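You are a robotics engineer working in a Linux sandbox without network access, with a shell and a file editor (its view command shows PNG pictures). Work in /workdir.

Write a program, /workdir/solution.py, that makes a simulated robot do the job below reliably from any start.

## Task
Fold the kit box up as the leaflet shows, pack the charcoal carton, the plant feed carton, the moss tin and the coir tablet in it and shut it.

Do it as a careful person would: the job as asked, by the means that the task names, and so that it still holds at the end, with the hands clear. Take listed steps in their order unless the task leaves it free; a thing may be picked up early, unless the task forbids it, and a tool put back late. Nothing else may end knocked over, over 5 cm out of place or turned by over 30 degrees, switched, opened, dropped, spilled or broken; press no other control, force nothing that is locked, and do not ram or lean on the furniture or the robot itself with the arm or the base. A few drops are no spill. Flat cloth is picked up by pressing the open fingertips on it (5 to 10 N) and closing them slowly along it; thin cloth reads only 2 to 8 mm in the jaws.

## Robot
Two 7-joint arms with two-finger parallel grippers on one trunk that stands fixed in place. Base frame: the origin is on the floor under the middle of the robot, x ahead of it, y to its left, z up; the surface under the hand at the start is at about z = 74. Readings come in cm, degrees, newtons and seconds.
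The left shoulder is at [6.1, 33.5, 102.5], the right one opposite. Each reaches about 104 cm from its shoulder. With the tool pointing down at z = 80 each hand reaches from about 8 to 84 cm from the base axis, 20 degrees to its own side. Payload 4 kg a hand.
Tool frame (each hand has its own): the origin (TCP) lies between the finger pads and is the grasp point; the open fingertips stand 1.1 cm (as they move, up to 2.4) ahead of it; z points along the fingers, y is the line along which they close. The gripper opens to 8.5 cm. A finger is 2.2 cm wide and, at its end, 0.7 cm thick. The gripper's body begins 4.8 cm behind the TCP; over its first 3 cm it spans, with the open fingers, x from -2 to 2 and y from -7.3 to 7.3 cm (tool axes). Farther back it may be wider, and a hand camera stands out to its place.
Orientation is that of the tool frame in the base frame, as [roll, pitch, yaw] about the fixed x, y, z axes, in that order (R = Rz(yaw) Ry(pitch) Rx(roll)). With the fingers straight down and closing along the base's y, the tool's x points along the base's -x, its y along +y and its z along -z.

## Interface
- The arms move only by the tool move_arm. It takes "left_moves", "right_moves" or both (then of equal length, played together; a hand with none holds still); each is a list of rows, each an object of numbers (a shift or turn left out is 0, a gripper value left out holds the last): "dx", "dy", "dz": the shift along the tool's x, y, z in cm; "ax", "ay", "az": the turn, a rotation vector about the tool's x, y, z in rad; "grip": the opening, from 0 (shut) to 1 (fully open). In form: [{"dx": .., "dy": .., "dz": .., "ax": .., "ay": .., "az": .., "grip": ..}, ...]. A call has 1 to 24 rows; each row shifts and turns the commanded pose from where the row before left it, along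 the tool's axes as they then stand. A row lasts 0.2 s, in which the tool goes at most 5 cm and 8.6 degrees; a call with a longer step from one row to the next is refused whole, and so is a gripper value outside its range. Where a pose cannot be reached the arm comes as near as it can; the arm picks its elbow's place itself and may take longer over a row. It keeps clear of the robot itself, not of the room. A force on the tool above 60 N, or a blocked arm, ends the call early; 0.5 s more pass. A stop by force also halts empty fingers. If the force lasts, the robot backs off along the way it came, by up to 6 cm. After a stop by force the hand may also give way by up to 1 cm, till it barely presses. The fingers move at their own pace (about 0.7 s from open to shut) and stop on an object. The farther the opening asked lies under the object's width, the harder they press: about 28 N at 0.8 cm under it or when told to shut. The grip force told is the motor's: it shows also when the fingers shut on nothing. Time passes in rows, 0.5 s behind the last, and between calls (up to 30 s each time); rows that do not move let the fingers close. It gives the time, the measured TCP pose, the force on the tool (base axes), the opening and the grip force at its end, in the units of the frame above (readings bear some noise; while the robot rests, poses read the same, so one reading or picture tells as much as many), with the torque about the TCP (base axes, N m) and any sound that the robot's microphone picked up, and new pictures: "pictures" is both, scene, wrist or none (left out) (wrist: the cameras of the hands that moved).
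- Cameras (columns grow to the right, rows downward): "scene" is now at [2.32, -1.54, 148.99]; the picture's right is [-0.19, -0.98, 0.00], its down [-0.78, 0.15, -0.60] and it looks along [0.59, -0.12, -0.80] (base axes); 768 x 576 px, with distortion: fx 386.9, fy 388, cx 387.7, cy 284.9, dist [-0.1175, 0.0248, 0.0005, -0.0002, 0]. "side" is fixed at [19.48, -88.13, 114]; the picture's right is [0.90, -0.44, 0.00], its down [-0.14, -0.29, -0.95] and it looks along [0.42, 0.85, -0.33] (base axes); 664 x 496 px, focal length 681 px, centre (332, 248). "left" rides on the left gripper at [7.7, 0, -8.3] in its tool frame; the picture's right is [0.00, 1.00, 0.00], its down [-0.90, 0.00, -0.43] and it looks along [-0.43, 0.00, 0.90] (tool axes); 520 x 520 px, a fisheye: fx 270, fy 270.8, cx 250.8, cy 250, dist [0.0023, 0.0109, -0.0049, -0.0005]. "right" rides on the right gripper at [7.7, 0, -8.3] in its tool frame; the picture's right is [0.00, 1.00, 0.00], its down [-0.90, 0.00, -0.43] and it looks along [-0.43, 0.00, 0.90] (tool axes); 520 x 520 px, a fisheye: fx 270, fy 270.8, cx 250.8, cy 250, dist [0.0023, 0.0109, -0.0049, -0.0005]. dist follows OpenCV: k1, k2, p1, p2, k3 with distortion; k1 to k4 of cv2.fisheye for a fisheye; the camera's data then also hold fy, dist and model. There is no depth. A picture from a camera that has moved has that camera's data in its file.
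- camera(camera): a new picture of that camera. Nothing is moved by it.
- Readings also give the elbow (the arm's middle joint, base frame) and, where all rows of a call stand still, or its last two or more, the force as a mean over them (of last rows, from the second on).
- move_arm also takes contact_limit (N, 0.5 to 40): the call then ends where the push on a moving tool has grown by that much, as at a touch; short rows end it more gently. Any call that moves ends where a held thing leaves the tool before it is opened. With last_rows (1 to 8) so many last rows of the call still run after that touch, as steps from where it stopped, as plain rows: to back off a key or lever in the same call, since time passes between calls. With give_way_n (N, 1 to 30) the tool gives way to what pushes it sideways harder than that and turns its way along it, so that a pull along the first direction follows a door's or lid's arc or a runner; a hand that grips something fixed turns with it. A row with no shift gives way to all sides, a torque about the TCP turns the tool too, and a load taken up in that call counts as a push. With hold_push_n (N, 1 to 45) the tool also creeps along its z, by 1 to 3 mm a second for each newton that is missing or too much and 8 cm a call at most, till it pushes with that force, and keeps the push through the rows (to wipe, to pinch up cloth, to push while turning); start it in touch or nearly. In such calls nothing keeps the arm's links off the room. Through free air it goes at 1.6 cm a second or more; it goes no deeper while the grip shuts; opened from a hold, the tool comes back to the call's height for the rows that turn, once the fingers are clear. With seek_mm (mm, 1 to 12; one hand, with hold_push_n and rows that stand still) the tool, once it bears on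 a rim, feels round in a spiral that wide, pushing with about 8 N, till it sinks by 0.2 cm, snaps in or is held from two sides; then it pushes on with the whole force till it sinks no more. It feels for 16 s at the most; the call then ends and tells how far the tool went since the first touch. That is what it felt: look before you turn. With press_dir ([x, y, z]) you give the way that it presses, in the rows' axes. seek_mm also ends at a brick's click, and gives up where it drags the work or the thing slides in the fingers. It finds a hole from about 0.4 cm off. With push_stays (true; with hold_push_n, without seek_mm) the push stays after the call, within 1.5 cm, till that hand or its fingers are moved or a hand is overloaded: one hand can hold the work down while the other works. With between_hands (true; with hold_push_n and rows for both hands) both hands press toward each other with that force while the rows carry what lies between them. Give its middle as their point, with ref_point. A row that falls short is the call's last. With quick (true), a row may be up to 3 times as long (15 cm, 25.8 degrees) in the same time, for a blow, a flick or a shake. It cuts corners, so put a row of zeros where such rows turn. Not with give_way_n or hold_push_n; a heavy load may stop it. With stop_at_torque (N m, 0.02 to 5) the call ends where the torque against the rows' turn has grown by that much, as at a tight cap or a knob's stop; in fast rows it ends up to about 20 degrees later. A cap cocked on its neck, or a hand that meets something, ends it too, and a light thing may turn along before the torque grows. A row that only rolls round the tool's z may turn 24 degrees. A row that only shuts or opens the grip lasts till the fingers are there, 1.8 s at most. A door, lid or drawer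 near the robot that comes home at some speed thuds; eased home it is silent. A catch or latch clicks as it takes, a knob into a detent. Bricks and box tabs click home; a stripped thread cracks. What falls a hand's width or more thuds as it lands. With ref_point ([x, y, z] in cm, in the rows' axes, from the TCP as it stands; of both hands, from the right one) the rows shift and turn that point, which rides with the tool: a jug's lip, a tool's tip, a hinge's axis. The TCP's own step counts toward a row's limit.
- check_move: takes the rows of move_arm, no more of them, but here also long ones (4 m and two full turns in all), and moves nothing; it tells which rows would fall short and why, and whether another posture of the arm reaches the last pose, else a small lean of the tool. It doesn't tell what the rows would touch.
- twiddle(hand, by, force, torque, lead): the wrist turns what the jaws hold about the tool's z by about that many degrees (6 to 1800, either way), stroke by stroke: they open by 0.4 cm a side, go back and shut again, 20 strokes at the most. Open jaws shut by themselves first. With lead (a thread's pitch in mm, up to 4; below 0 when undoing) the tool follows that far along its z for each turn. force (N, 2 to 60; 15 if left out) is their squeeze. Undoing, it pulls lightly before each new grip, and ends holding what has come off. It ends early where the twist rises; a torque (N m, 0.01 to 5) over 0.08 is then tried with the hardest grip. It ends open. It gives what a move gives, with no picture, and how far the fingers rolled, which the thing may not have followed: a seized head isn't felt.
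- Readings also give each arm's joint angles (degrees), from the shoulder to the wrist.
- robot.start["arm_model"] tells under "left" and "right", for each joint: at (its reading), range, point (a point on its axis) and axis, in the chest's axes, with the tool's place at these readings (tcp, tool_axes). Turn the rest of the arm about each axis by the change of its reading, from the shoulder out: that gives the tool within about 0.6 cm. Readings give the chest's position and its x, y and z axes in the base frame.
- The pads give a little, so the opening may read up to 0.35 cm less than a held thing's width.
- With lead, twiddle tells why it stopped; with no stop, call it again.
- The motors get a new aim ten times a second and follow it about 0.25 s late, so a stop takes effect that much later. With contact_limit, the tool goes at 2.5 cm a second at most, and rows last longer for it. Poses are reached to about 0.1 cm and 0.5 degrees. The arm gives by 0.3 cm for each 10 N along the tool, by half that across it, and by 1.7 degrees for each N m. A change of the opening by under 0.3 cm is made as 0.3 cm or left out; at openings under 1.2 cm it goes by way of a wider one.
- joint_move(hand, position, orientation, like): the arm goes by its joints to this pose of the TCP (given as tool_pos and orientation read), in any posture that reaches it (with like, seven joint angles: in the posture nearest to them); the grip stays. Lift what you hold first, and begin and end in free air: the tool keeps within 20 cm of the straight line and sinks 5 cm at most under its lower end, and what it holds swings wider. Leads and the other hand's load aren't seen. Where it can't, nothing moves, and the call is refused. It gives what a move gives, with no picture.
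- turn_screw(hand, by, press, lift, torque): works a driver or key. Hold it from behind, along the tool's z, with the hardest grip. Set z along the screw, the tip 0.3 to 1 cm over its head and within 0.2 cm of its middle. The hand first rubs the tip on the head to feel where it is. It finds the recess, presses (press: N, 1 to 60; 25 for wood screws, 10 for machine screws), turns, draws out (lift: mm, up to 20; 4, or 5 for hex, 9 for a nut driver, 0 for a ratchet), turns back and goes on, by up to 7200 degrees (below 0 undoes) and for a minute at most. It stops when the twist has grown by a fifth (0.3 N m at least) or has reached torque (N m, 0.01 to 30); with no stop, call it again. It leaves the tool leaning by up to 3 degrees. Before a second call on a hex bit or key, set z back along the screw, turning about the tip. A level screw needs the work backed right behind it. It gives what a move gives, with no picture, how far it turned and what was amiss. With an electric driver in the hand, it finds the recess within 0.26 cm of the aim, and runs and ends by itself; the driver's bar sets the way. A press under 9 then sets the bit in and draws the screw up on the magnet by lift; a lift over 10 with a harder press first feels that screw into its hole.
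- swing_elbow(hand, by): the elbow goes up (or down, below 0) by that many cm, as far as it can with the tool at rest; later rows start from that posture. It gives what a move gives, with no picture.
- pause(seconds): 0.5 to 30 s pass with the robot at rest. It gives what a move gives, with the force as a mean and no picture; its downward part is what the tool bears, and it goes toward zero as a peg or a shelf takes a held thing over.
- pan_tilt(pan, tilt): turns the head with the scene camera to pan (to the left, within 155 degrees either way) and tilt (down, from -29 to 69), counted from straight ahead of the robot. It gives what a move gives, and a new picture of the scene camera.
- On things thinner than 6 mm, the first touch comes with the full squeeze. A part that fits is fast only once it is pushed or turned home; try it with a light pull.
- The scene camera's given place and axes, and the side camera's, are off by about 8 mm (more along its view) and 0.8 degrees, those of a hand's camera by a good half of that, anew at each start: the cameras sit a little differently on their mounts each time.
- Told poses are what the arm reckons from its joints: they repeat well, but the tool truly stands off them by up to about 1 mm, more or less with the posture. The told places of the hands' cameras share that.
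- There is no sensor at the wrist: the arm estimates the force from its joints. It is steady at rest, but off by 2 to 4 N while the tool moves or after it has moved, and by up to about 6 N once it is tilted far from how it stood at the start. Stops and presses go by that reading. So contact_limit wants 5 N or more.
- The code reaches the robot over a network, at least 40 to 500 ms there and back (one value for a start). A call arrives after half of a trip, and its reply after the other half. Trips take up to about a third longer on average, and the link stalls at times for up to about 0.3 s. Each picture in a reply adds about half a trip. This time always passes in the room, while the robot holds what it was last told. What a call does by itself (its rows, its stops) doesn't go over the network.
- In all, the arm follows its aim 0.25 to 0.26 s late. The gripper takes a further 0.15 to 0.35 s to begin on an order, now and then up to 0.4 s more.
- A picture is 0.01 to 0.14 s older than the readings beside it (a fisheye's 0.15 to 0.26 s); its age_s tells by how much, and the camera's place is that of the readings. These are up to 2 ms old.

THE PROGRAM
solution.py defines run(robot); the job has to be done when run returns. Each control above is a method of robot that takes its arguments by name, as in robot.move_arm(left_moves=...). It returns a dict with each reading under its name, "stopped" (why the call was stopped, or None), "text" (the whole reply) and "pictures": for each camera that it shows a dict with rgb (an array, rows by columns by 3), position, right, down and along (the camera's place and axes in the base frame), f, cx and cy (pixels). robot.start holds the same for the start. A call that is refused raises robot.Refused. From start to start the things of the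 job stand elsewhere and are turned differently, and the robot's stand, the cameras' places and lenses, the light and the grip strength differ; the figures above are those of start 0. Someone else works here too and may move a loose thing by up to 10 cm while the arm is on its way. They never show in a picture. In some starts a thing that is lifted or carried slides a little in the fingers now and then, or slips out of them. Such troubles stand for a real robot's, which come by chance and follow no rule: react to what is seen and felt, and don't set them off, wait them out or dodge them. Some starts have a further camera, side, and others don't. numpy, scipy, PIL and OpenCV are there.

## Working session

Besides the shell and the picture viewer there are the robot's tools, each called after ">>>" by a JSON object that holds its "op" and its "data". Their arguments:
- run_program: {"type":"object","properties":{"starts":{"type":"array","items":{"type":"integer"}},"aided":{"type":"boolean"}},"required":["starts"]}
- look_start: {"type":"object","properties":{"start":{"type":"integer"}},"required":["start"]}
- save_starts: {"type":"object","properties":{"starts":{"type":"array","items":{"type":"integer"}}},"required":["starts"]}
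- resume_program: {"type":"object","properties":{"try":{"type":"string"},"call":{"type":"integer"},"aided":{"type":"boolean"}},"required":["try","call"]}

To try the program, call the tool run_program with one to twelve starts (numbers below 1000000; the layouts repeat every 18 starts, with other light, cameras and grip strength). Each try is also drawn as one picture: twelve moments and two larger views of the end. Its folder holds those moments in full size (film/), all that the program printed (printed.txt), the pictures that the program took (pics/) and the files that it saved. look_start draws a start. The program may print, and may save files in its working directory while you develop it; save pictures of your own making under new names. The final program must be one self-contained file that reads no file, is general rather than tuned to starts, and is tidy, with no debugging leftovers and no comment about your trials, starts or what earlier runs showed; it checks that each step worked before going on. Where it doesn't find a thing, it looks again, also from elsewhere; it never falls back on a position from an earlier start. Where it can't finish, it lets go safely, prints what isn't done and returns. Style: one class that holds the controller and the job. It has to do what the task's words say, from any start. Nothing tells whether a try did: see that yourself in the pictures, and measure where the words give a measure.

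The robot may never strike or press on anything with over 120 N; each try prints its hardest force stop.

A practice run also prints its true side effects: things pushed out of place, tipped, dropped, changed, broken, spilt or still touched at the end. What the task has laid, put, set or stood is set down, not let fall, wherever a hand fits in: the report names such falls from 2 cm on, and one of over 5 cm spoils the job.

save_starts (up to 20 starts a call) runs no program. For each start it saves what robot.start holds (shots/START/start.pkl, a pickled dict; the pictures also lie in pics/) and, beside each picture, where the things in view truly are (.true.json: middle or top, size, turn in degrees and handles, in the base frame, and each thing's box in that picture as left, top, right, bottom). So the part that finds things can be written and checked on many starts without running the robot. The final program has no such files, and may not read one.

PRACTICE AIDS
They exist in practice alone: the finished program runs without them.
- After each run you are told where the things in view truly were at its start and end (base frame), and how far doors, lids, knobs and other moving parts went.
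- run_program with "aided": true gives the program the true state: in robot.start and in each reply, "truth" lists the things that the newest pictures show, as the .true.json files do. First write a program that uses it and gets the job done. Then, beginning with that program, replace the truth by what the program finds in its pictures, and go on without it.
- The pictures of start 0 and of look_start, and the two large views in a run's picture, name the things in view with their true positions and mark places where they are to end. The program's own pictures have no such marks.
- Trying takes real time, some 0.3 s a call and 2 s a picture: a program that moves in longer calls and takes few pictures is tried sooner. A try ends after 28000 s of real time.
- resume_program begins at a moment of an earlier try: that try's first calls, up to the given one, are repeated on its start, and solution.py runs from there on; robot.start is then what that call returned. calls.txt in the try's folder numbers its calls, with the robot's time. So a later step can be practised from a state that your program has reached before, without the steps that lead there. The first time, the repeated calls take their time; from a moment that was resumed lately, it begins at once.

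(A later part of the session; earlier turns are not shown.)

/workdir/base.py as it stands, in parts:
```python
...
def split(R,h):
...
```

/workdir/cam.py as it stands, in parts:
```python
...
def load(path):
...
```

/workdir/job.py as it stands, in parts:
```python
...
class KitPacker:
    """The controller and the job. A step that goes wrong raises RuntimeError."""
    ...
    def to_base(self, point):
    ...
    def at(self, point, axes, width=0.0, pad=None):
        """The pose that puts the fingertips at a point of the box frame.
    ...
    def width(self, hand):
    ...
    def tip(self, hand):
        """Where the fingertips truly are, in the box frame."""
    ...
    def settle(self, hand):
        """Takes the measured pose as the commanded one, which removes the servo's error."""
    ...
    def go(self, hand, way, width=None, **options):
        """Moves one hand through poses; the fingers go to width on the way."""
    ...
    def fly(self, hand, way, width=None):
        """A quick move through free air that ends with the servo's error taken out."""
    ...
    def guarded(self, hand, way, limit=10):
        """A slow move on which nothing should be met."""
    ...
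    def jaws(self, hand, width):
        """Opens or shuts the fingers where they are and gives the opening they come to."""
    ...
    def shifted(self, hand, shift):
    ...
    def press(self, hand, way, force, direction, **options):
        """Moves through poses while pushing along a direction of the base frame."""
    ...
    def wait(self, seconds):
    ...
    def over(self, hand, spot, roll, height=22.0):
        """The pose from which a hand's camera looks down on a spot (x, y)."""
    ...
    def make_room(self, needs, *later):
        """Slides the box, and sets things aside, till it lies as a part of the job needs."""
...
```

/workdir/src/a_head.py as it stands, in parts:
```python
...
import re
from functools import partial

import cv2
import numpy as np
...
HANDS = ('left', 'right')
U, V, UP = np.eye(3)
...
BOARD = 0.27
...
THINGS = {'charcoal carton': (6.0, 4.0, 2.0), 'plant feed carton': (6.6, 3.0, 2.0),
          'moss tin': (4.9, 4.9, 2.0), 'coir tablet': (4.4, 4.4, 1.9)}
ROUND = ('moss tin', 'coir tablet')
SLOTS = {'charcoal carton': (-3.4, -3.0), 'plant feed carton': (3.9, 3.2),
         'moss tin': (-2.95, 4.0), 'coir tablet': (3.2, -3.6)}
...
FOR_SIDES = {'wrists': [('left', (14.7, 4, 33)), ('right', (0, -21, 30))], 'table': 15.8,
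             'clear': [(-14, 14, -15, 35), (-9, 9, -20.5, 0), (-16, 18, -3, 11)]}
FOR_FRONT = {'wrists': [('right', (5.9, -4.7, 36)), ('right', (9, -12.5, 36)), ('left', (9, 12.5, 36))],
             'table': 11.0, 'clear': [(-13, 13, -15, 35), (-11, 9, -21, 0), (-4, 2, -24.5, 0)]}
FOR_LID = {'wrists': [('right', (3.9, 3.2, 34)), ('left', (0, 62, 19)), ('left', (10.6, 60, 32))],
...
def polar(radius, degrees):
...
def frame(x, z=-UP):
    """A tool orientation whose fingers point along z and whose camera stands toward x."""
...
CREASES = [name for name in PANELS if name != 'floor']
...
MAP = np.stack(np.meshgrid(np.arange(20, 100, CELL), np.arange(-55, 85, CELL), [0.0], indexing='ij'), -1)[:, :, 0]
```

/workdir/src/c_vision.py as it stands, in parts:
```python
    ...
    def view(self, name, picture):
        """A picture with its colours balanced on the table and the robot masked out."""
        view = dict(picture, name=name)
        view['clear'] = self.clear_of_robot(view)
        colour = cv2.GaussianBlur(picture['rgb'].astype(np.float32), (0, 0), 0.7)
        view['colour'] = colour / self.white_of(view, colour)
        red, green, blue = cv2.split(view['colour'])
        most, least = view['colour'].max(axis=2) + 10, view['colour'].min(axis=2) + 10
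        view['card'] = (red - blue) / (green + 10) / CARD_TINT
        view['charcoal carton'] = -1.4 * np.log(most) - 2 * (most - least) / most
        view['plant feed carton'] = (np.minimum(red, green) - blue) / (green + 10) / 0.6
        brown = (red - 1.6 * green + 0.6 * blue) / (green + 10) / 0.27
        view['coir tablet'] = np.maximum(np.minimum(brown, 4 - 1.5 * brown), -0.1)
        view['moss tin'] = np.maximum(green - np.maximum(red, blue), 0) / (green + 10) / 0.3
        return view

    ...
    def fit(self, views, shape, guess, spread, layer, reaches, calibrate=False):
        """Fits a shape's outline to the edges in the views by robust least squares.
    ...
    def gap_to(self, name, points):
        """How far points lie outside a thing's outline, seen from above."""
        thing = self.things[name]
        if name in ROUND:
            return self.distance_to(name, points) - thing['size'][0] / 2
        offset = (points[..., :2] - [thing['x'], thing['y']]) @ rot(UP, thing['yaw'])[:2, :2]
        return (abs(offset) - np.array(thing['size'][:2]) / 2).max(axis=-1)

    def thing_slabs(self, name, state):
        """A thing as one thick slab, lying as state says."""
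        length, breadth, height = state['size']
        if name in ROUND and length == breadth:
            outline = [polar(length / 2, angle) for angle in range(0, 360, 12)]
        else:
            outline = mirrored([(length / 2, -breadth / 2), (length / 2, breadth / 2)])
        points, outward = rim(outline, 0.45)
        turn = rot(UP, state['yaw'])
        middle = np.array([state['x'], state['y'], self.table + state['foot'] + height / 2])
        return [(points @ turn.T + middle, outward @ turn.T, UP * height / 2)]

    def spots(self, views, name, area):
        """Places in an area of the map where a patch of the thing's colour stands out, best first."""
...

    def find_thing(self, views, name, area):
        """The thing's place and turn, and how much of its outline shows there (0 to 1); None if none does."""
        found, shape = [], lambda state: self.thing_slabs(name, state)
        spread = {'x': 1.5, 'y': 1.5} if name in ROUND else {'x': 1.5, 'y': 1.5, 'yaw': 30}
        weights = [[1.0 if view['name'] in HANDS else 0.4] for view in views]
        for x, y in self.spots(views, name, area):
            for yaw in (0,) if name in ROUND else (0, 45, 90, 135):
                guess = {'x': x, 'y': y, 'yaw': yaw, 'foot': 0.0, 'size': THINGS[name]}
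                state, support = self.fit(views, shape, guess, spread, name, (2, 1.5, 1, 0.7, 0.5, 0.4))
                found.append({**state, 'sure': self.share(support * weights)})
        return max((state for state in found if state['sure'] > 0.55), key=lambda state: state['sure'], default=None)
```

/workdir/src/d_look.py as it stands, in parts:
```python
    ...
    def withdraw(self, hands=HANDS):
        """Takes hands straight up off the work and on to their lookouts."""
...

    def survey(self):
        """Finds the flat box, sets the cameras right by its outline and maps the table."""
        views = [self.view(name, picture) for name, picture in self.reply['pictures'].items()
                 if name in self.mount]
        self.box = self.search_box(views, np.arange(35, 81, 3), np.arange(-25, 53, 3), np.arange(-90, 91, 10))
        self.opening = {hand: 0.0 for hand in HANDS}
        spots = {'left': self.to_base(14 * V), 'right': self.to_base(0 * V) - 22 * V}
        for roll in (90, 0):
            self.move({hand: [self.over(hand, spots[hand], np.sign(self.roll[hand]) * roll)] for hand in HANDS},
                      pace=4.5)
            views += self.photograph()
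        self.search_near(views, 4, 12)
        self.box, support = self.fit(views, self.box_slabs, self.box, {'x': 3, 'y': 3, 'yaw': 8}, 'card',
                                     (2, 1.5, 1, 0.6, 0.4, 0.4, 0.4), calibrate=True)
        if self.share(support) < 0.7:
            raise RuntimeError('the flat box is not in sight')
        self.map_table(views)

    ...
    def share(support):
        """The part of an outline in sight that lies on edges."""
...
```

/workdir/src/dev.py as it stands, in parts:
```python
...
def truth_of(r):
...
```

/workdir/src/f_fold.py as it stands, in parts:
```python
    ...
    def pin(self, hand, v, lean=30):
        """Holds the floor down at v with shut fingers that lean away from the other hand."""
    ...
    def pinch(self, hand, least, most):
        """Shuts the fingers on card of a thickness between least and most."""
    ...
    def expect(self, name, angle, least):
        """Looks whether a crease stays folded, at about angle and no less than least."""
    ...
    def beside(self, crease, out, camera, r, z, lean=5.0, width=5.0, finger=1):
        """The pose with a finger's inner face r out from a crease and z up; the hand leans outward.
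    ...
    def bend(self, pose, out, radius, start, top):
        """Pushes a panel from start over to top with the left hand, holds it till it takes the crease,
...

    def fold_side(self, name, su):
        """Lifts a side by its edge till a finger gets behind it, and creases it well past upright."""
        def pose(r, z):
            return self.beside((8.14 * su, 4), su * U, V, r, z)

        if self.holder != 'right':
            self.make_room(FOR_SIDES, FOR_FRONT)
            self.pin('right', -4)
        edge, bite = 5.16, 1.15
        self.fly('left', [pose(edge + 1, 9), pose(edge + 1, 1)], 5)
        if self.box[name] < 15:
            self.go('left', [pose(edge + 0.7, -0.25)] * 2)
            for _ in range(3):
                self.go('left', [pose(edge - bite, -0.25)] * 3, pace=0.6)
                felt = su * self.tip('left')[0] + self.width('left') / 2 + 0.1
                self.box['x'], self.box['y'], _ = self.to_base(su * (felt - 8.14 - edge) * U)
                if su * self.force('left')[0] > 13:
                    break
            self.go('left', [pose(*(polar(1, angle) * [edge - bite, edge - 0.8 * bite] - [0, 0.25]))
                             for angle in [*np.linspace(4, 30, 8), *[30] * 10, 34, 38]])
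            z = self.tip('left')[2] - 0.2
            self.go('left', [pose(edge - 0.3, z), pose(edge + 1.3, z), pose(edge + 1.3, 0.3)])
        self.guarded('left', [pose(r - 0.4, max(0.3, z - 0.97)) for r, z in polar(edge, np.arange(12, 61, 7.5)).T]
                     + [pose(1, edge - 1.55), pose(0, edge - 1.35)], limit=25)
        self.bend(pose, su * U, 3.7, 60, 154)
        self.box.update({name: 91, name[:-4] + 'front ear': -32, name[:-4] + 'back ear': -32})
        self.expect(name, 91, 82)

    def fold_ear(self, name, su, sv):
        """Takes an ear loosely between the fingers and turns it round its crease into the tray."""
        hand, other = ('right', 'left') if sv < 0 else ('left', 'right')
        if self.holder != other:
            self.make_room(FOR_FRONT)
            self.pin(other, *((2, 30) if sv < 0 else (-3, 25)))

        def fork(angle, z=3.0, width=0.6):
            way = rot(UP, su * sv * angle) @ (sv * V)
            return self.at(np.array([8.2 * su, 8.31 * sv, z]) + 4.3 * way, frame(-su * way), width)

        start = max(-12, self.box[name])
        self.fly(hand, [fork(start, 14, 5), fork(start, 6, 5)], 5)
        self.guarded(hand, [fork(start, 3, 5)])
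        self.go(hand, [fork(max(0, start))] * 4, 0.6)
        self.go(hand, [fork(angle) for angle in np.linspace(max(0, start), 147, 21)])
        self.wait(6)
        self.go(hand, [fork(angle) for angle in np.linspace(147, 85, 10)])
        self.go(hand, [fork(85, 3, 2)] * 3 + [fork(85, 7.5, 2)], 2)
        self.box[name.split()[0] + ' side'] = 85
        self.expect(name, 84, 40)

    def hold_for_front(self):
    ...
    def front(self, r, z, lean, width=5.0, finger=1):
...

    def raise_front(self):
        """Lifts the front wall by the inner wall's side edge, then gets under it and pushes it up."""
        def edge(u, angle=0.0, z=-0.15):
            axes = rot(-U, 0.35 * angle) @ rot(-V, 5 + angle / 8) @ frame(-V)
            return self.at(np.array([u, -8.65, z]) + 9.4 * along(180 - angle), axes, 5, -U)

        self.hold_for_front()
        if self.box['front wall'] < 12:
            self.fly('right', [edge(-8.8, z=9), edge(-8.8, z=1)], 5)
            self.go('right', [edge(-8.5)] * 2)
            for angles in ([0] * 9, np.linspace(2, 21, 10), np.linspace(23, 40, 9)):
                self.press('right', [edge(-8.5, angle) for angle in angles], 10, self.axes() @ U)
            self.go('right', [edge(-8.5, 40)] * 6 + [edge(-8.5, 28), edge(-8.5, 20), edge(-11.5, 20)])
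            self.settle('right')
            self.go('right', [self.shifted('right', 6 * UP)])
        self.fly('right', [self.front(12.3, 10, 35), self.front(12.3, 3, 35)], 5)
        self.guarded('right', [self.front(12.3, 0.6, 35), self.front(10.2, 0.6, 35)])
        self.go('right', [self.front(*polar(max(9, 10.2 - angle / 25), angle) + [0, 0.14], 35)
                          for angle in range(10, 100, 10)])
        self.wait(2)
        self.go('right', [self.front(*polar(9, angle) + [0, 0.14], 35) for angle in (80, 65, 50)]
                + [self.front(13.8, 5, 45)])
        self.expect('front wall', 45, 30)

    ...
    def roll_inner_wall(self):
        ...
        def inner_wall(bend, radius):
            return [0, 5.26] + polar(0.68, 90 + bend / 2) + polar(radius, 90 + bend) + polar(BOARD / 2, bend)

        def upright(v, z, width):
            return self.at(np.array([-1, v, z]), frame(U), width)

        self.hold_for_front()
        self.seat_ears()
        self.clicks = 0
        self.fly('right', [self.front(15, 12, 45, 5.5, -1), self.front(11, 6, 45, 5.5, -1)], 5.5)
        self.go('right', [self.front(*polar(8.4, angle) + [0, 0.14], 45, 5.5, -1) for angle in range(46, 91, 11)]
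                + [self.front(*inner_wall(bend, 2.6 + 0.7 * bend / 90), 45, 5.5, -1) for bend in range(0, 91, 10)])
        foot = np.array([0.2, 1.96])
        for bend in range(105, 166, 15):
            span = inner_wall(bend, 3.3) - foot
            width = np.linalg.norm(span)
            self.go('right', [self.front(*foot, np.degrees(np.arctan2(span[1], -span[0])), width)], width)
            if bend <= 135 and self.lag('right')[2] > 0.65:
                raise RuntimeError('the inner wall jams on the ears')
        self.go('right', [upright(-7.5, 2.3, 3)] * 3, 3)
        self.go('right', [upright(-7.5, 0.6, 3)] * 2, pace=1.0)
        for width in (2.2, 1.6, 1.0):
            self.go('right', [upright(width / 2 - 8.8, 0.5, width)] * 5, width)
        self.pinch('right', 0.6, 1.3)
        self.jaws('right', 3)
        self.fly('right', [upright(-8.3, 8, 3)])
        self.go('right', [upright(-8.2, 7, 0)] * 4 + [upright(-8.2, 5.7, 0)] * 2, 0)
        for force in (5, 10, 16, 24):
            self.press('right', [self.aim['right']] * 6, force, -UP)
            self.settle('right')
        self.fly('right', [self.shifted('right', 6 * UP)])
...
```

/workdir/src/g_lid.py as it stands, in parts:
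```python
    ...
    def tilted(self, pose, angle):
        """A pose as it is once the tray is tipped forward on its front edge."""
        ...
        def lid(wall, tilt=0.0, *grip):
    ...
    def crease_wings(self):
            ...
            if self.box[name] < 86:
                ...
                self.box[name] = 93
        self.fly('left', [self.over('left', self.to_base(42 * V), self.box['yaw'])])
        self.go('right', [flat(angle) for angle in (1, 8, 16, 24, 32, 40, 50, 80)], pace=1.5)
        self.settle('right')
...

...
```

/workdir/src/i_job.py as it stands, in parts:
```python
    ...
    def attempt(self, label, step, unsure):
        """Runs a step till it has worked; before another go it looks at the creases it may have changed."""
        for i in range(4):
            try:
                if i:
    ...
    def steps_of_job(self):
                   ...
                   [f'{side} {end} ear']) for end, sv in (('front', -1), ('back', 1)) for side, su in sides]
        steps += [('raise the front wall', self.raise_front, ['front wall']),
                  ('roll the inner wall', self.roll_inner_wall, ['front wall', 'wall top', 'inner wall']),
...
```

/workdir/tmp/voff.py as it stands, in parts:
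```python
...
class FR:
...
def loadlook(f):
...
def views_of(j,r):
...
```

```bash
cd /workdir && python3 - <<'EOF'
def sub(f, a, b, n=1):
    s = open(f).read(); assert s.count(a) >= 1, (f, a); open(f, 'w').write(s.replace(a, b, n))
def between(f, a, b, new):
    s = open(f).read(); i = s.index(a); k = s.index(b, i) if b else len(s); open(f, 'w').write(s[:i] + new + s[k:])

F='src/f_fold.py'
between(F, "    def fold_side(self, name, su):", "    def fold_ear(", '''    def fold_side(self, name, su):
        """Lifts a side by its edge, takes it again lower down and creases it well past upright."""
        def pose(r, z):
            return self.beside((8.14 * su, 4), su * U, V, r, z)

        if self.holder != 'right':
            self.make_room(FOR_SIDES, FOR_FRONT)
            self.pin('right', -4)
        edge, bite = 5.16, 1.15
        self.fly('left', [pose(edge + 1, 9), pose(edge + 1, 1)], 5)
        if self.box[name] < 6:
            self.go('left', [pose(edge + 0.7, -0.2)] * 2)
            for _ in range(2):
                self.go('left', [pose(edge - bite, -0.2)] * 3, pace=0.6)
                felt = su * self.tip('left')[0] + self.width('left') / 2 + 0.1
                self.box['x'], self.box['y'], _ = self.to_base(su * (felt - 8.14 - edge) * U)
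                if su * self.force('left')[0] > 12:
                    break
            if su * self.force('left')[0] < 7:
                raise RuntimeError('the finger missed the edge')
            self.go('left', [pose(np.sqrt(edge ** 2 - z ** 2) - bite - 0.1 * z, z)
                             for z in [*np.linspace(-0.2, 0.3, 6), *np.linspace(0.6, 2.75, 8)]])
            self.go('left', [pose(edge - 0.3, 2.5), pose(edge + 1.3, 2.5), pose(edge + 1.3, 0.1)])
        self.guarded('left', [pose(r - np.interp(z, (2.6, 4.2), (bite, 0.4)), max(0.1, z - 0.85))
                              for r, z in polar(edge, np.arange(8, 61, 6.5)).T]
                     + [pose(1, edge - 1.55), pose(0, edge - 1.35)], limit=25)
        self.bend(pose, su * U, 3.7, 60, 151)
        self.box.update({name: 91, name[:-4] + 'front ear': -33, name[:-4] + 'back ear': -33})
        self.expect(name, 91, 82)

''')
between(F, "    def raise_front(self):", "        self.fly('right', [self.front(12.3, 10, 35)", '''    def tip_forward(self):
        """Tips the tray by a front ear, so that the table bends the front wall up far enough for a finger."""
        def on_ear(z, width=0.3):
            return self.at(np.array([-4.4, -8.55, z]), frame(U), width)

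        if self.box['front wall'] > 9:
            return
        self.make_room(FOR_FRONT)
        self.withdraw()
        self.stand_by()
        self.fly('right', [on_ear(14, 4), on_ear(7, 4)], 4)
        self.guarded('right', [on_ear(2.2, 4)])
        self.go('right', [on_ear(2.2)] * 2, 0)
        self.pinch('right', 0.15, 0.6)
        self.go('right', [self.tilted(on_ear(2), angle) for angle in np.linspace(0, 40, 14)])
        self.wait(3)
        self.go('right', [self.tilted(on_ear(2), angle) for angle in np.linspace(40, 0, 14)])
        self.jaws('right', 2)
        self.expect('front wall', 16, 6)

    def raise_front(self):
        """Gets a slanted finger under the front wall's end and pushes it upright."""
        self.hold_for_front()
''')
sub(F, '''        self.clicks = 0
        self.fly('right', [self.front(15, 12, 45, 5.5, -1), self.front(11, 6, 45, 5.5, -1)], 5.5)
        self.go('right', [self.front(*polar(8.4, angle) + [0, 0.14], 45, 5.5, -1) for angle in range(46, 91, 11)]
''', '''        self.fly('right', [self.front(15, 12, 45, 2.5, -1), self.front(12.5, 3.8, 45, 2.5, -1)], 2.5)
        self.guarded('right', [self.front(r, z, 45, 2.5, -1) for r, z in ((7.5, 3.8), (5.8, 6.2))])
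        self.opening['right'] = 5.5
        self.go('right', [self.front(*polar(8.4, angle) + [0, 0.14], 45, 5.5, -1) for angle in range(46, 91, 11)]
''')
between(F, "        self.pinch('right', 0.6, 1.3)\n        self.jaws('right', 3)", None, '''        for push in (0, 0.3, 0.6):
            self.go('right', [upright(-8.3 - push, 0.5, 1)] * (12 if push else 4), 0)
            if self.width('right') < 1.3:
                break
        self.go('right', [upright(-8.3, 0.5, 3)] * 4, 3)
        self.fly('right', [upright(-8.3, 8, 3)])
        self.go('right', [upright(-8.2, 7, 0)] * 4 + [upright(-8.2, 5.7, 0)] * 2, 0)
        for force in (5, 10, 16, 24):
            self.press('right', [self.aim['right']] * 6, force, -UP)
            self.settle('right')
        self.fly('right', [self.shifted('right', 6 * UP)])
        tray = {name: 90 for name in CREASES if 'side' in name or 'front' in name or name.endswith('wall top')}
        self.box.update(tray, **{'inner wall': 90})
        self.expect('front wall', 90, 75)
        if not self.clicks:
            raise RuntimeError('the tabs did not click')
        self.box.update(tray)
''')
sub(F, " or name.endswith('wall top')}", " or name == 'wall top'}")
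sub('src/a_head.py', "(-11, 9, -21, 0), (-4, 2, -24.5, 0)]}", "(-9, 9, -20.5, 0), (-4, 2, -24.5, 0)]}")
sub('src/d_look.py', '''    def survey(self):''', '''    def stand_by(self):
        """Takes the left hand out beyond the lid."""
        self.fly('left', [self.over('left', self.to_base(43 * V), self.box['yaw'], 25)])

    def survey(self):''')
sub('src/g_lid.py', "        self.fly('left', [self.over('left', self.to_base(42 * V), self.box['yaw'])])\n", "        self.stand_by()\n")
sub('src/i_job.py', "        steps += [('raise the front wall',", "        steps += [('start the front wall', self.tip_forward, ['front wall']),\n                  ('raise the front wall',")
sub('src/i_job.py', "for i in range(4):", "for i in range(6):")

# ---- things
C='src/c_vision.py'
sub(C, "view['plant feed carton'] = (np.minimum(red, green) - blue) / (green + 10) / 0.6",
       "view['plant feed carton'] = np.maximum((np.minimum(red, green) - blue) / (green + 10) - 0.25, 0) / 0.4")
between(C, "    def find_thing(self, views, name, area):", None, '''    def find_thing(self, views, name, area, upset=False):
        """How a thing lies, and how much of its outline shows there (0 to 1); None if none does.

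        With upset it may also stand on a narrow side or lie on another thing.
        """
        length, breadth, height = THINGS[name]
        lies = [(THINGS[name], 0.0, 0.0)]
        if upset:
            lies += [(THINGS[name], height + BOARD, 0.1), ((length, height, breadth), 0.0, 0.12),
                     ((breadth, height, length), 0.0, 0.15)]
        weights = [[1.0 if view['name'] in HANDS else 0.5] for view in views]
        found = []
        for (x, y), (size, foot, doubt) in product(self.spots(views, name, area), lies):
            turns = {'yaw': 25} if size[0] != size[1] else {}
            for yaw in range(0, 180, 36 if turns else 180):
                guess = {'x': x, 'y': y, 'yaw': yaw, 'foot': foot, 'size': size}
                state, support = self.fit(views, partial(self.thing_slabs, name), guess,
                                          {'x': 1.2, 'y': 1.2, **turns}, name, (1.5, 1, 0.7, 0.5, 0.4))
                found.append({**state, 'sure': self.share(support * weights) - doubt})
        return max((state for state in found if state['sure'] > 0.5), key=lambda state: state['sure'], default=None)
''')
sub('src/a_head.py', "from functools import partial\n", "from functools import partial\nfrom itertools import product\n")
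sub(C, "        if name in ROUND:\n            return self.distance_to", "        if thing['size'][0] == thing['size'][1]:\n            return self.distance_to")
sub(C, "    def thing_slabs(self, name, state):", "    def thing_slabs(self, state):")
sub(C, "if name in ROUND and length == breadth:", "if length == breadth:")
sub(C, "partial(self.thing_slabs, name)", "self.thing_slabs")
sub('src/a_head.py', "ROUND = ('moss tin', 'coir tablet')\n", "")
EOF
grep -n ROUND src/*.py
cat > tmp/t9.py <<'EOF'
exec(open('tmp/voff.py').read())
import collections
res=collections.defaultdict(list); fp=collections.defaultdict(list); T=0;N=0
UPSET=len(sys.argv)>1
for d in sorted(glob.glob('runs/031_start*'))+['runs/030_start35']:
    L=open(d+'/log.txt').read().split('\n'); st=pickle.load(open(sorted(glob.glob(d+'/state_*'))[1],'rb')); r0=loadlook(d+'/look_0000.pkl')
    n=0; seen=set()
    for i,l in enumerate(L):
        if l.startswith('#'): n=int(re.match(r'#(\d+)',l).group(1)); cur=l
        m=re.match(r'\s+THING (\w+ \w+( carton)?)',l)
        if not m or n<10: continue
        name=m.group(1); r=loadlook(f'{d}/look_{n:04d}.pkl'); t=truth_of(r).get(name)
        kind='close' if ' pick:' in cur else 'find'
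        if t is None: continue
        key=(name,kind,round(t[0]),round(t[1]))
        if key in seen: continue
        seen.add(key)
        j=KitPacker(FR(r0)); vars(j).update(r['job']); j.top=st['top']; vs=views_of(j,r)
        dist=np.hypot(MAP[...,0]-t[0],MAP[...,1]-t[1])
        t0=time.time(); f=j.find_thing(vs,name,j.top,UPSET); T+=time.time()-t0; N+=1
        e=np.hypot(f['x']-t[0],f['y']-t[1]) if f else 9
        inbox=t[2]>75.1
        res[name,kind if not inbox else 'box'].append((f['sure'] if f else 0,e))
        if e>0.45 or f['size']!=THINGS[name] or f['foot']: print(d[-7:],n,name,kind,'true',t,f and {k:np.round(v,2).tolist() for k,v in f.items()})
        if kind=='find':
            g=j.find_thing(vs,name,j.top&(dist>7),UPSET)
            if g and np.hypot(g['x']-t[0],g['y']-t[1])>3: print('   FP',d[-7:],n,name,{k:np.round(v,2).tolist() for k,v in g.items()})
for k,v in sorted(res.items()):
    v=np.array(v); print(k,len(v),'sure',np.round(np.sort(v[:,0])[:4],2),'med',np.round(np.median(v[:,0]),2),'err',np.round(np.sort(v[:,1])[-3:],2))
print(T/N)
EOF
python3 tmp/t9.py
```

```text
src/h_things.py:28:                 for turn in range(0, 360, 15 if name in ROUND else 90) for lean in (0, 12, 25, 45)]
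   FP start36 343 charcoal carton {'x': 87.58, 'y': 23.75, 'yaw': 64.19, 'foot': 0.0, 'size': [6.0, 4.0, 2.0], 'sure': 0.57}
start37 280 charcoal carton close true (67.4, -10.9, 75.0, -102.0, 0) None
   FP start38 355 charcoal carton {'x': 78.85, 'y': 51.12, 'yaw': 69.73, 'foot': 0.0, 'size': [6.0, 4.0, 2.0], 'sure': 0.69}
start38 359 charcoal carton close true (43.1, -11.0, 75.0, -93.0, 0) None
start39 274 charcoal carton close true (72.1, -19.6, 75.0, 21.0, 0) {'x': 38.11, 'y': -5.5, 'yaw': 163.48, 'foot': 0.0, 'size': [6.0, 4.0, 2.0], 'sure': 0.52}
   FP start41 281 charcoal carton {'x': 93.51, 'y': 16.4, 'yaw': 60.48, 'foot': 0.0, 'size': [6.0, 4.0, 2.0], 'sure': 0.59}
start41 320 plant feed carton find true (59.7, 11.4, 75.3, -90.0, 0) None
start43 340 charcoal carton close true (44.6, -13.7, 75.0, -70.0, 0) None
start49 298 charcoal carton close true (72.1, -4.1, 75.0, 16.0, 0) None
start52 356 charcoal carton close true (64.8, -8.3, 75.0, 76.0, 0) None
('charcoal carton', 'box') 10 sure [0.75 0.81 0.81 0.83] med 0.84 err [0.17 0.18 0.37]
('charcoal carton', 'close') 16 sure [0. 0. 0. 0.] med 0.74 err [ 9.   9.  36.8]
('charcoal carton', 'find') 17 sure [0.56 0.73 0.75 0.77] med 0.83 err [0.12 0.14 0.16]
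('coir tablet', 'box') 10 sure [0.66 0.79 0.8  0.81] med 0.82 err [0.12 0.13 0.14]
('coir tablet', 'close') 13 sure [0.87 0.89 0.89 0.89] med 0.9 err [0.2  0.2  0.27]
('coir tablet', 'find') 13 sure [0.82 0.87 0.89 0.9 ] med 0.92 err [0.14 0.15 0.19]
('moss tin', 'box') 10 sure [0.62 0.63 0.65 0.66] med 0.67 err [0.12 0.15 0.17]
('moss tin', 'close') 13 sure [0.82 0.83 0.83 0.84] med 0.85 err [0.18 0.21 0.21]
('moss tin', 'find') 13 sure [0.8  0.81 0.81 0.82] med 0.83 err [0.19 0.19 0.25]
('plant feed carton', 'box') 10 sure [0.   0.56 0.67 0.69] med 0.7 err [0.34 0.39 9.  ]
('plant feed carton', 'close') 12 sure [0.7  0.88 0.89 0.91] med 0.93 err [0.16 0.17 0.25]
('plant feed carton', 'find') 12 sure [0.91 0.92 0.92 0.93] med 0.94 err [0.17 0.2  0.2 ]
0.10763640051720126
```

```bash
cd /workdir && ls && wc -l src/* && cat build && cat src/a_head.py src/b_motion.py
```

```text
__pycache__
base.py
build
cam.py
e1.py
e2.py
e3.py
e4.py
e5.py
e6.py
job.py
lg
lg2
lg3
mk.sh
pics
runs
shots
solution.py
src
start0
steps.py
steps_ctx3.py
tmp
x0.py
  118 src/a_head.py
  211 src/b_motion.py
  359 src/c_vision.py
  103 src/d_look.py
   83 src/dev.py
  113 src/e_place.py
  198 src/f_fold.py
  173 src/g_lid.py
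  134 src/h_things.py
   66 src/i_job.py
 1558 total
#!/bin/bash
# build [experiment.py] : job.py = tidy program ; solution.py = job.py (+ dev + experiment)
cd /workdir; cat $(ls src/[a-z]_*.py) > job.py
if [ -n "$1" ]; then cat job.py src/dev.py $1 > solution.py; else cp job.py solution.py; fi
python3 -m py_compile solution.py
"""Folds the kit box as its leaflet shows, packs the four things in it and shuts it.

Lengths are in cm, angles in degrees, forces in N. The box frame has its origin on the table
under the middle of the box's floor, u across the box, v toward the lid and z up.
"""
import re
from functools import partial
from itertools import product

import cv2
import numpy as np
from scipy import ndimage
from scipy.spatial.transform import Rotation

HANDS = ('left', 'right')
U, V, UP = np.eye(3)
SHOULDER = {'left': np.array([6.1, 33.5, 102.5]), 'right': np.array([6.1, -33.5, 102.5])}
ROLL_MIDDLE = {'left': -25.0, 'right': 30.0}
WRIST_BEHIND_TCP = 31.0
REACH = 72.0
NEAREST = 47.5
MOUNT_SPREAD = {'left': 0.5, 'right': 0.5, 'scene': 0.8}
CARD_TINT = 0.31
TABLE_HEIGHT = 74.0
BOARD = 0.27
WALL = 5.12
LID = 16.27
THINGS = {'charcoal carton': (6.0, 4.0, 2.0), 'plant feed carton': (6.6, 3.0, 2.0),
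          'moss tin': (4.9, 4.9, 2.0), 'coir tablet': (4.4, 4.4, 1.9)}
SLOTS = {'charcoal carton': (-3.4, -3.0), 'plant feed carton': (3.9, 3.2),
         'moss tin': (-2.95, 4.0), 'coir tablet': (3.2, -3.6)}

# What a part of the job needs round the box: wrists within reach (u, v, z), table under the box
# up to so far toward the robot, and rectangles with nothing in them (u from, to, v from, to).
FOR_SIDES = {'wrists': [('left', (14.7, 4, 33)), ('right', (0, -21, 30))], 'table': 15.8,
             'clear': [(-14, 14, -15, 35), (-9, 9, -20.5, 0), (-16, 18, -3, 11)]}
FOR_FRONT = {'wrists': [('right', (5.9, -4.7, 36)), ('right', (9, -12.5, 36)), ('left', (9, 12.5, 36))],
             'table': 11.0, 'clear': [(-13, 13, -15, 35), (-9, 9, -20.5, 0), (-4, 2, -24.5, 0)]}
FOR_LID = {'wrists': [('right', (3.9, 3.2, 34)), ('left', (0, 62, 19)), ('left', (10.6, 60, 32))],
           'table': 11.0, 'clear': [(-13, 13, -11, 46)]}


def mirrored(half):
    """Completes an outline that is symmetric about u = 0."""
    return half + [(-u, v) for u, v in reversed(half)]


def flat_blank():
    """The panels as they lie flat: parent, a point on the crease, outward direction, outline."""
    inner = [(3.0, -19.33), (3.0, -19.62), (6.3, -19.62), (6.3, -19.33), (7.65, -19.33), (7.93, -14.45)]
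    panels = {
        'floor': (None, (0, 0), (0, 1), mirrored([(8.14, -8.65), (8.14, 8.65)])),
        'front wall': ('floor', (0, -8.65), (0, -1), mirrored([(8.3, -13.77), (8.3, -8.65)])),
        'wall top': ('front wall', (0, -13.77), (0, -1), mirrored([(7.95, -14.45), (7.95, -13.77)])),
        'inner wall': ('wall top', (0, -14.45), (0, -1), mirrored(inner)),
        'back wall': ('floor', (0, 8.65), (0, 1), mirrored([(8.3, 8.65), (8.3, 13.78)])),
        'lid': ('back wall', (0, 13.78), (0, 1), mirrored([(7.68, 13.78), (7.68, 30.05)])),
        'flap': ('lid', (0, 30.05), (0, 1), mirrored([(7.3, 30.05), (6.1, 34.5)])),
    }
    side = [(8.14, -8.31), (13.3, -8.31), (13.3, 8.31), (8.14, 8.31)]
    ear = [(8.45, 8.31), (13.15, 8.31), (13.15, 12.25), (12.12, 14.3), (8.45, 14.3)]
    wing = [(7.68, 14.35), (9.0, 14.85), (10.3, 16.1), (12.08, 19.1), (12.08, 27.85), (7.68, 29.6)]
    for name, su in (('near', -1), ('far', 1)):
        panels[name + ' side'] = ('floor', (8.14 * su, 0), (su, 0), [(u * su, v) for u, v in side])
        panels[name + ' wing'] = ('lid', (7.68 * su, 0), (su, 0), [(u * su, v) for u, v in wing])
        for end, sv in (('front', -1), ('back', 1)):
            panels[f'{name} {end} ear'] = (name + ' side', (0, 8.31 * sv), (0, sv),
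                                           [(u * su, v * sv) for u, v in ear])
    return panels


def rim(outline, spacing):
    """Points along an outline, with the outward direction at each."""
    corners = np.array([(u, v, 0.0) for u, v in outline])
    following = np.roll(corners, -1, axis=0)
    sense = np.sign(np.cross(corners, following)[:, 2].sum())
    points, outward = [], []
    for a, b in zip(corners, following):
        count = round(np.linalg.norm(b - a) / spacing)
        points += [a + (b - a) * (i + 0.5) / count for i in range(count)]
        outward += [sense * unit(np.cross(b - a, UP))] * count
    return np.array(points), np.array(outward)


def unit(vector):
    return np.asarray(vector, float) / np.linalg.norm(vector)


def rot(axis, degrees):
    return cv2.Rodrigues(unit(axis) * np.radians(degrees))[0]


def polar(radius, degrees):
    return radius * np.array([np.cos(np.radians(degrees)), np.sin(np.radians(degrees))])


def along(degrees):
    """The direction that far up from v."""
    return np.array([0, *polar(1, degrees)])


def frame(x, z=-UP):
    """A tool orientation whose fingers point along z and whose camera stands toward x."""
    z = unit(z)
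    x = unit(x - z * (x @ z))
    return np.column_stack([x, np.cross(z, x), z])


def tip_ahead(width):
    """How far the fingertips stand ahead of the TCP at an opening."""
    return np.sqrt(5.75 ** 2 - (width / 2 - 0.57) ** 2) - 3.3


PANELS = flat_blank()
RIMS = {name: rim(panel[3], 0.7) for name, panel in PANELS.items()}
CREASES = [name for name in PANELS if name != 'floor']
CELL = 0.5
MAP = np.stack(np.meshgrid(np.arange(20, 100, CELL), np.arange(-55, 85, CELL), [0.0], indexing='ij'), -1)[:, :, 0]


class KitPacker:
    """The controller and the job. A step that goes wrong raises RuntimeError."""

    def __init__(self, robot):
        self.robot = robot
        self.reply = robot.start
        self.aim, self.roll, self.opening = {}, {}, {}
        for hand, sense in zip(HANDS, (-1, 1)):
            place, axes = self.measured(hand)
            wrist = self.reply[hand + '_joint angles'][6]
            self.roll[hand] = self.bearing(hand, place, axes) + sense * wrist
            self.opening[hand] = self.width(hand)
            self.settle(hand)
        self.mount = {name: np.zeros(6) for name in MOUNT_SPREAD}
        self.white = {}
        self.table = TABLE_HEIGHT
        self.box = {'x': 0.0, 'y': 0.0, 'yaw': 0.0, **{name: 0.0 for name in CREASES}}
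        self.things = {}
        self.edge = self.top = self.room = None
        self.holder = self.carried = None
        self.clicks = 0

    # ---------------------------------------------------------------- frames and readings

    def axes(self):
        return rot(UP, self.box['yaw'])

    def to_base(self, point):
        return np.array([self.box['x'], self.box['y'], self.table]) + self.axes() @ point

    def to_box(self, point):
        return (point - np.array([self.box['x'], self.box['y'], self.table])) @ self.axes()

    def at(self, point, axes, width=0.0, pad=None):
        """The pose that puts the fingertips at a point of the box frame.

        With pad, a direction, it is the tip of the inner face of the finger on that side.
        """
        offset = np.array([0, 0, tip_ahead(width)])
        if pad is not None:
            offset[1] = np.sign(axes[:, 1] @ pad) * width / 2
        return self.to_base(point - axes @ offset), self.axes() @ axes

    def touching(self, point, axes):
        """The pose that puts the lowest edge of the shut fingers at a point of the box frame."""
        return self.at(point + (1.1 * abs(axes[2, 0]) + 0.7 * abs(axes[2, 1])) * UP, axes)

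    def measured(self, hand):
        axes = Rotation.from_euler('xyz', self.reply[hand + '_orientation'], degrees=True).as_matrix()
        return np.array(self.reply[hand + '_tool_pos']), axes

    def width(self, hand):
        return self.reply[hand + '_grip_width']

    def tip(self, hand):
        """Where the fingertips truly are, in the box frame."""
        place, axes = self.measured(hand)
        return self.to_box(place + axes[:, 2] * tip_ahead(self.width(hand)))

    def lag(self, hand):
        """How far the fingertips stand from where they were sent, along the box's axes."""
        place, axes = self.aim[hand]
        return self.tip(hand) - self.to_box(place + axes[:, 2] * tip_ahead(self.opening[hand]))

    def force(self, hand):
        return np.array(self.reply[hand + '_ft_force']) @ self.axes()

    # ---------------------------------------------------------------- moving

    @staticmethod
    def bearing(hand, place, axes):
        """The direction from the shoulder to the wrist: the middle of the wrist's range of roll."""
        way = place - WRIST_BEHIND_TCP * axes[:, 2] - SHOULDER[hand]
        return np.degrees(np.arctan2(way[1], way[0]))

    @staticmethod
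    def stretch(hand, place, axes):
        return np.linalg.norm(place - WRIST_BEHIND_TCP * axes[:, 2] - SHOULDER[hand])

    @staticmethod
    def lean_and_roll(axes, near):
        """Splits an orientation into a lean from the vertical and a roll within half a turn of near."""
        about = np.cross(-UP, axes[:, 2])
        lean = about * np.arctan2(np.linalg.norm(about), -axes[2, 2]) / (np.linalg.norm(about) + 1e-12)
        x = Rotation.from_rotvec(-lean).apply(axes[:, 0])
        roll = (np.degrees(np.arctan2(x[1], x[0])) - near + 180) % 360 - 180 + near
        return np.array([*np.degrees(lean[:2]), roll])

    @staticmethod
    def orientation(turn):
        lean = Rotation.from_rotvec([turn[0], turn[1], 0], degrees=True).as_matrix()
        return lean @ rot(UP, turn[2]) @ frame(U)

    def settle(self, hand):
        """Takes the measured pose as the commanded one, which removes the servo's error."""
        self.aim[hand] = self.measured(hand)
        self.roll[hand] = self.lean_and_roll(self.aim[hand][1], self.roll[hand])[2]

    def steps(self, ways, pace):
        """Cuts the hands' ways into steps of one row each, in time with one another."""
        now = {hand: np.array([*self.aim[hand][0], *self.lean_and_roll(self.aim[hand][1], self.roll[hand])])
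               for hand in ways}
        steps = []
        for i in range(max(map(len, ways.values()))):
            goal = {}
            for hand, way in ways.items():
                place, axes = way[min(i, len(way) - 1)]
                goal[hand] = np.array([*place, *self.lean_and_roll(axes, ROLL_MIDDLE[hand])])
            count = 1 + int(max(max(np.linalg.norm(goal[hand][:3] - now[hand][:3]) / pace,
                                    np.linalg.norm(goal[hand][3:] - now[hand][3:]) / 8) for hand in ways))
            steps += [{hand: now[hand] + (goal[hand] - now[hand]) * (k + 1) / count for hand in ways}
                      for k in range(count)]
            now = goal
        return steps

    def row(self, hand, step):
        place, axes = self.aim[hand]
        self.aim[hand], self.roll[hand] = (step[:3], self.orientation(step[3:])), step[5]
        shift = (step[:3] - place) @ axes
        turn = Rotation.from_matrix(axes.T @ self.aim[hand][1]).as_rotvec()
        return dict(zip(('dx', 'dy', 'dz', 'ax', 'ay', 'az'), map(float, [*shift, *turn])),
                    grip=float(min(1, self.opening[hand] / 8.5)))

    def move(self, ways, pace=2.0, pictures='none', **options):
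        """Moves hands through their lists of poses at pace cm a row; gives why it stopped, if it did.

        A stop for a thing that left the fingers is passed over; an overload or a pose out of reach
        ends the step.
        """
        steps, restarts = self.steps(ways, pace), 0
        while steps:
            batch, steps = steps[:24], steps[24:]
            moves = {hand + '_moves': [self.row(hand, step[hand]) for step in batch] for hand in ways}
            self.reply = self.robot.move_arm(**moves, pictures='none' if steps else pictures, **options)
            self.clicks += ''.join(re.findall(r'heard: .*', self.reply['text'])).count('click')
            stop = self.reply['stopped']
            short = 'out of reach' in self.reply['text'] and any(
                np.linalg.norm(self.measured(hand)[0] - self.aim[hand][0]) > 1.5
                or np.trace(self.measured(hand)[1].T @ self.aim[hand][1]) < 2.985 for hand in ways)
            if not stop and not short:
                continue
            for hand in ways:
                self.settle(hand)
            if stop and 'left the tool' in stop and restarts < 4:
                done = re.search(r'row (\d+)', stop)
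                rest = batch[int(done.group(1)) - 1 if done else -1:] + steps
                steps = self.steps({hand: [(step[hand][:3], self.orientation(step[hand][3:])) for step in rest]
                                    for hand in ways}, pace)
                restarts += 1
            elif stop and 'contact_limit' in options:
                return stop
            else:
                raise RuntimeError(stop or 'a pose is out of reach')
        return None

    def go(self, hand, way, width=None, **options):
        """Moves one hand through poses; the fingers go to width on the way."""
        if width is not None:
            self.opening[hand] = width
        return self.move({hand: way}, **options)

    def fly(self, hand, way, width=None):
        """A quick move through free air that ends with the servo's error taken out."""
        self.go(hand, way, width, pace=4.5)
        self.settle(hand)

    def guarded(self, hand, way, limit=10):
        """A slow move on which nothing should be met."""
        if self.go(hand, way, pace=1.0, contact_limit=limit):
            raise RuntimeError(f'the {hand} hand met something')

    def jaws(self, hand, width):
        """Opens or shuts the fingers where they are and gives the opening they come to."""
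        self.go(hand, [self.aim[hand]] * 4, width)
        return self.width(hand)

    def shifted(self, hand, shift):
        return self.aim[hand][0] + shift, self.aim[hand][1]

    def press(self, hand, way, force, direction, **options):
        """Moves through poses while pushing along a direction of the base frame."""
        self.go(hand, way, hold_push_n=force, press_dir=(unit(direction) @ self.aim[hand][1]).tolist(), **options)

    def lean_on(self, hand, force):
        """Presses down and keeps pressing; the push is slanted so that no side force is left."""
        inward = unit((SHOULDER[hand] - self.aim[hand][0]) * [1, 1, 0])
        self.press(hand, [self.aim[hand]] * 6, force, 0.35 * inward - UP, push_stays=True)
        self.settle(hand)

    def wait(self, seconds):
        self.reply = self.robot.pause(seconds=seconds)

    def within_reach(self, hand, place, axes):
        """The pose, drawn level toward the shoulder as far as the arm needs."""
        inward = unit((SHOULDER[hand] - place) * [1, 1, 0])
        while self.stretch(hand, place, axes) > REACH - 2:
            place = place + inward
        return place, axes

    def over(self, hand, spot, roll, height=22.0):
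        """The pose from which a hand's camera looks down on a spot (x, y)."""
        x = rot(UP, roll) @ U
        return self.within_reach(hand, np.array([spot[0], spot[1], self.table + height]) - 6 * x, frame(x))

    def photograph(self, hands=HANDS):
        """New views from the hands' cameras and the head's, taken at rest."""
        self.move({hand: [self.aim[hand]] for hand in hands}, pictures='both')
        return [self.view(name, picture) for name, picture in self.reply['pictures'].items()
                if name in self.mount]
```

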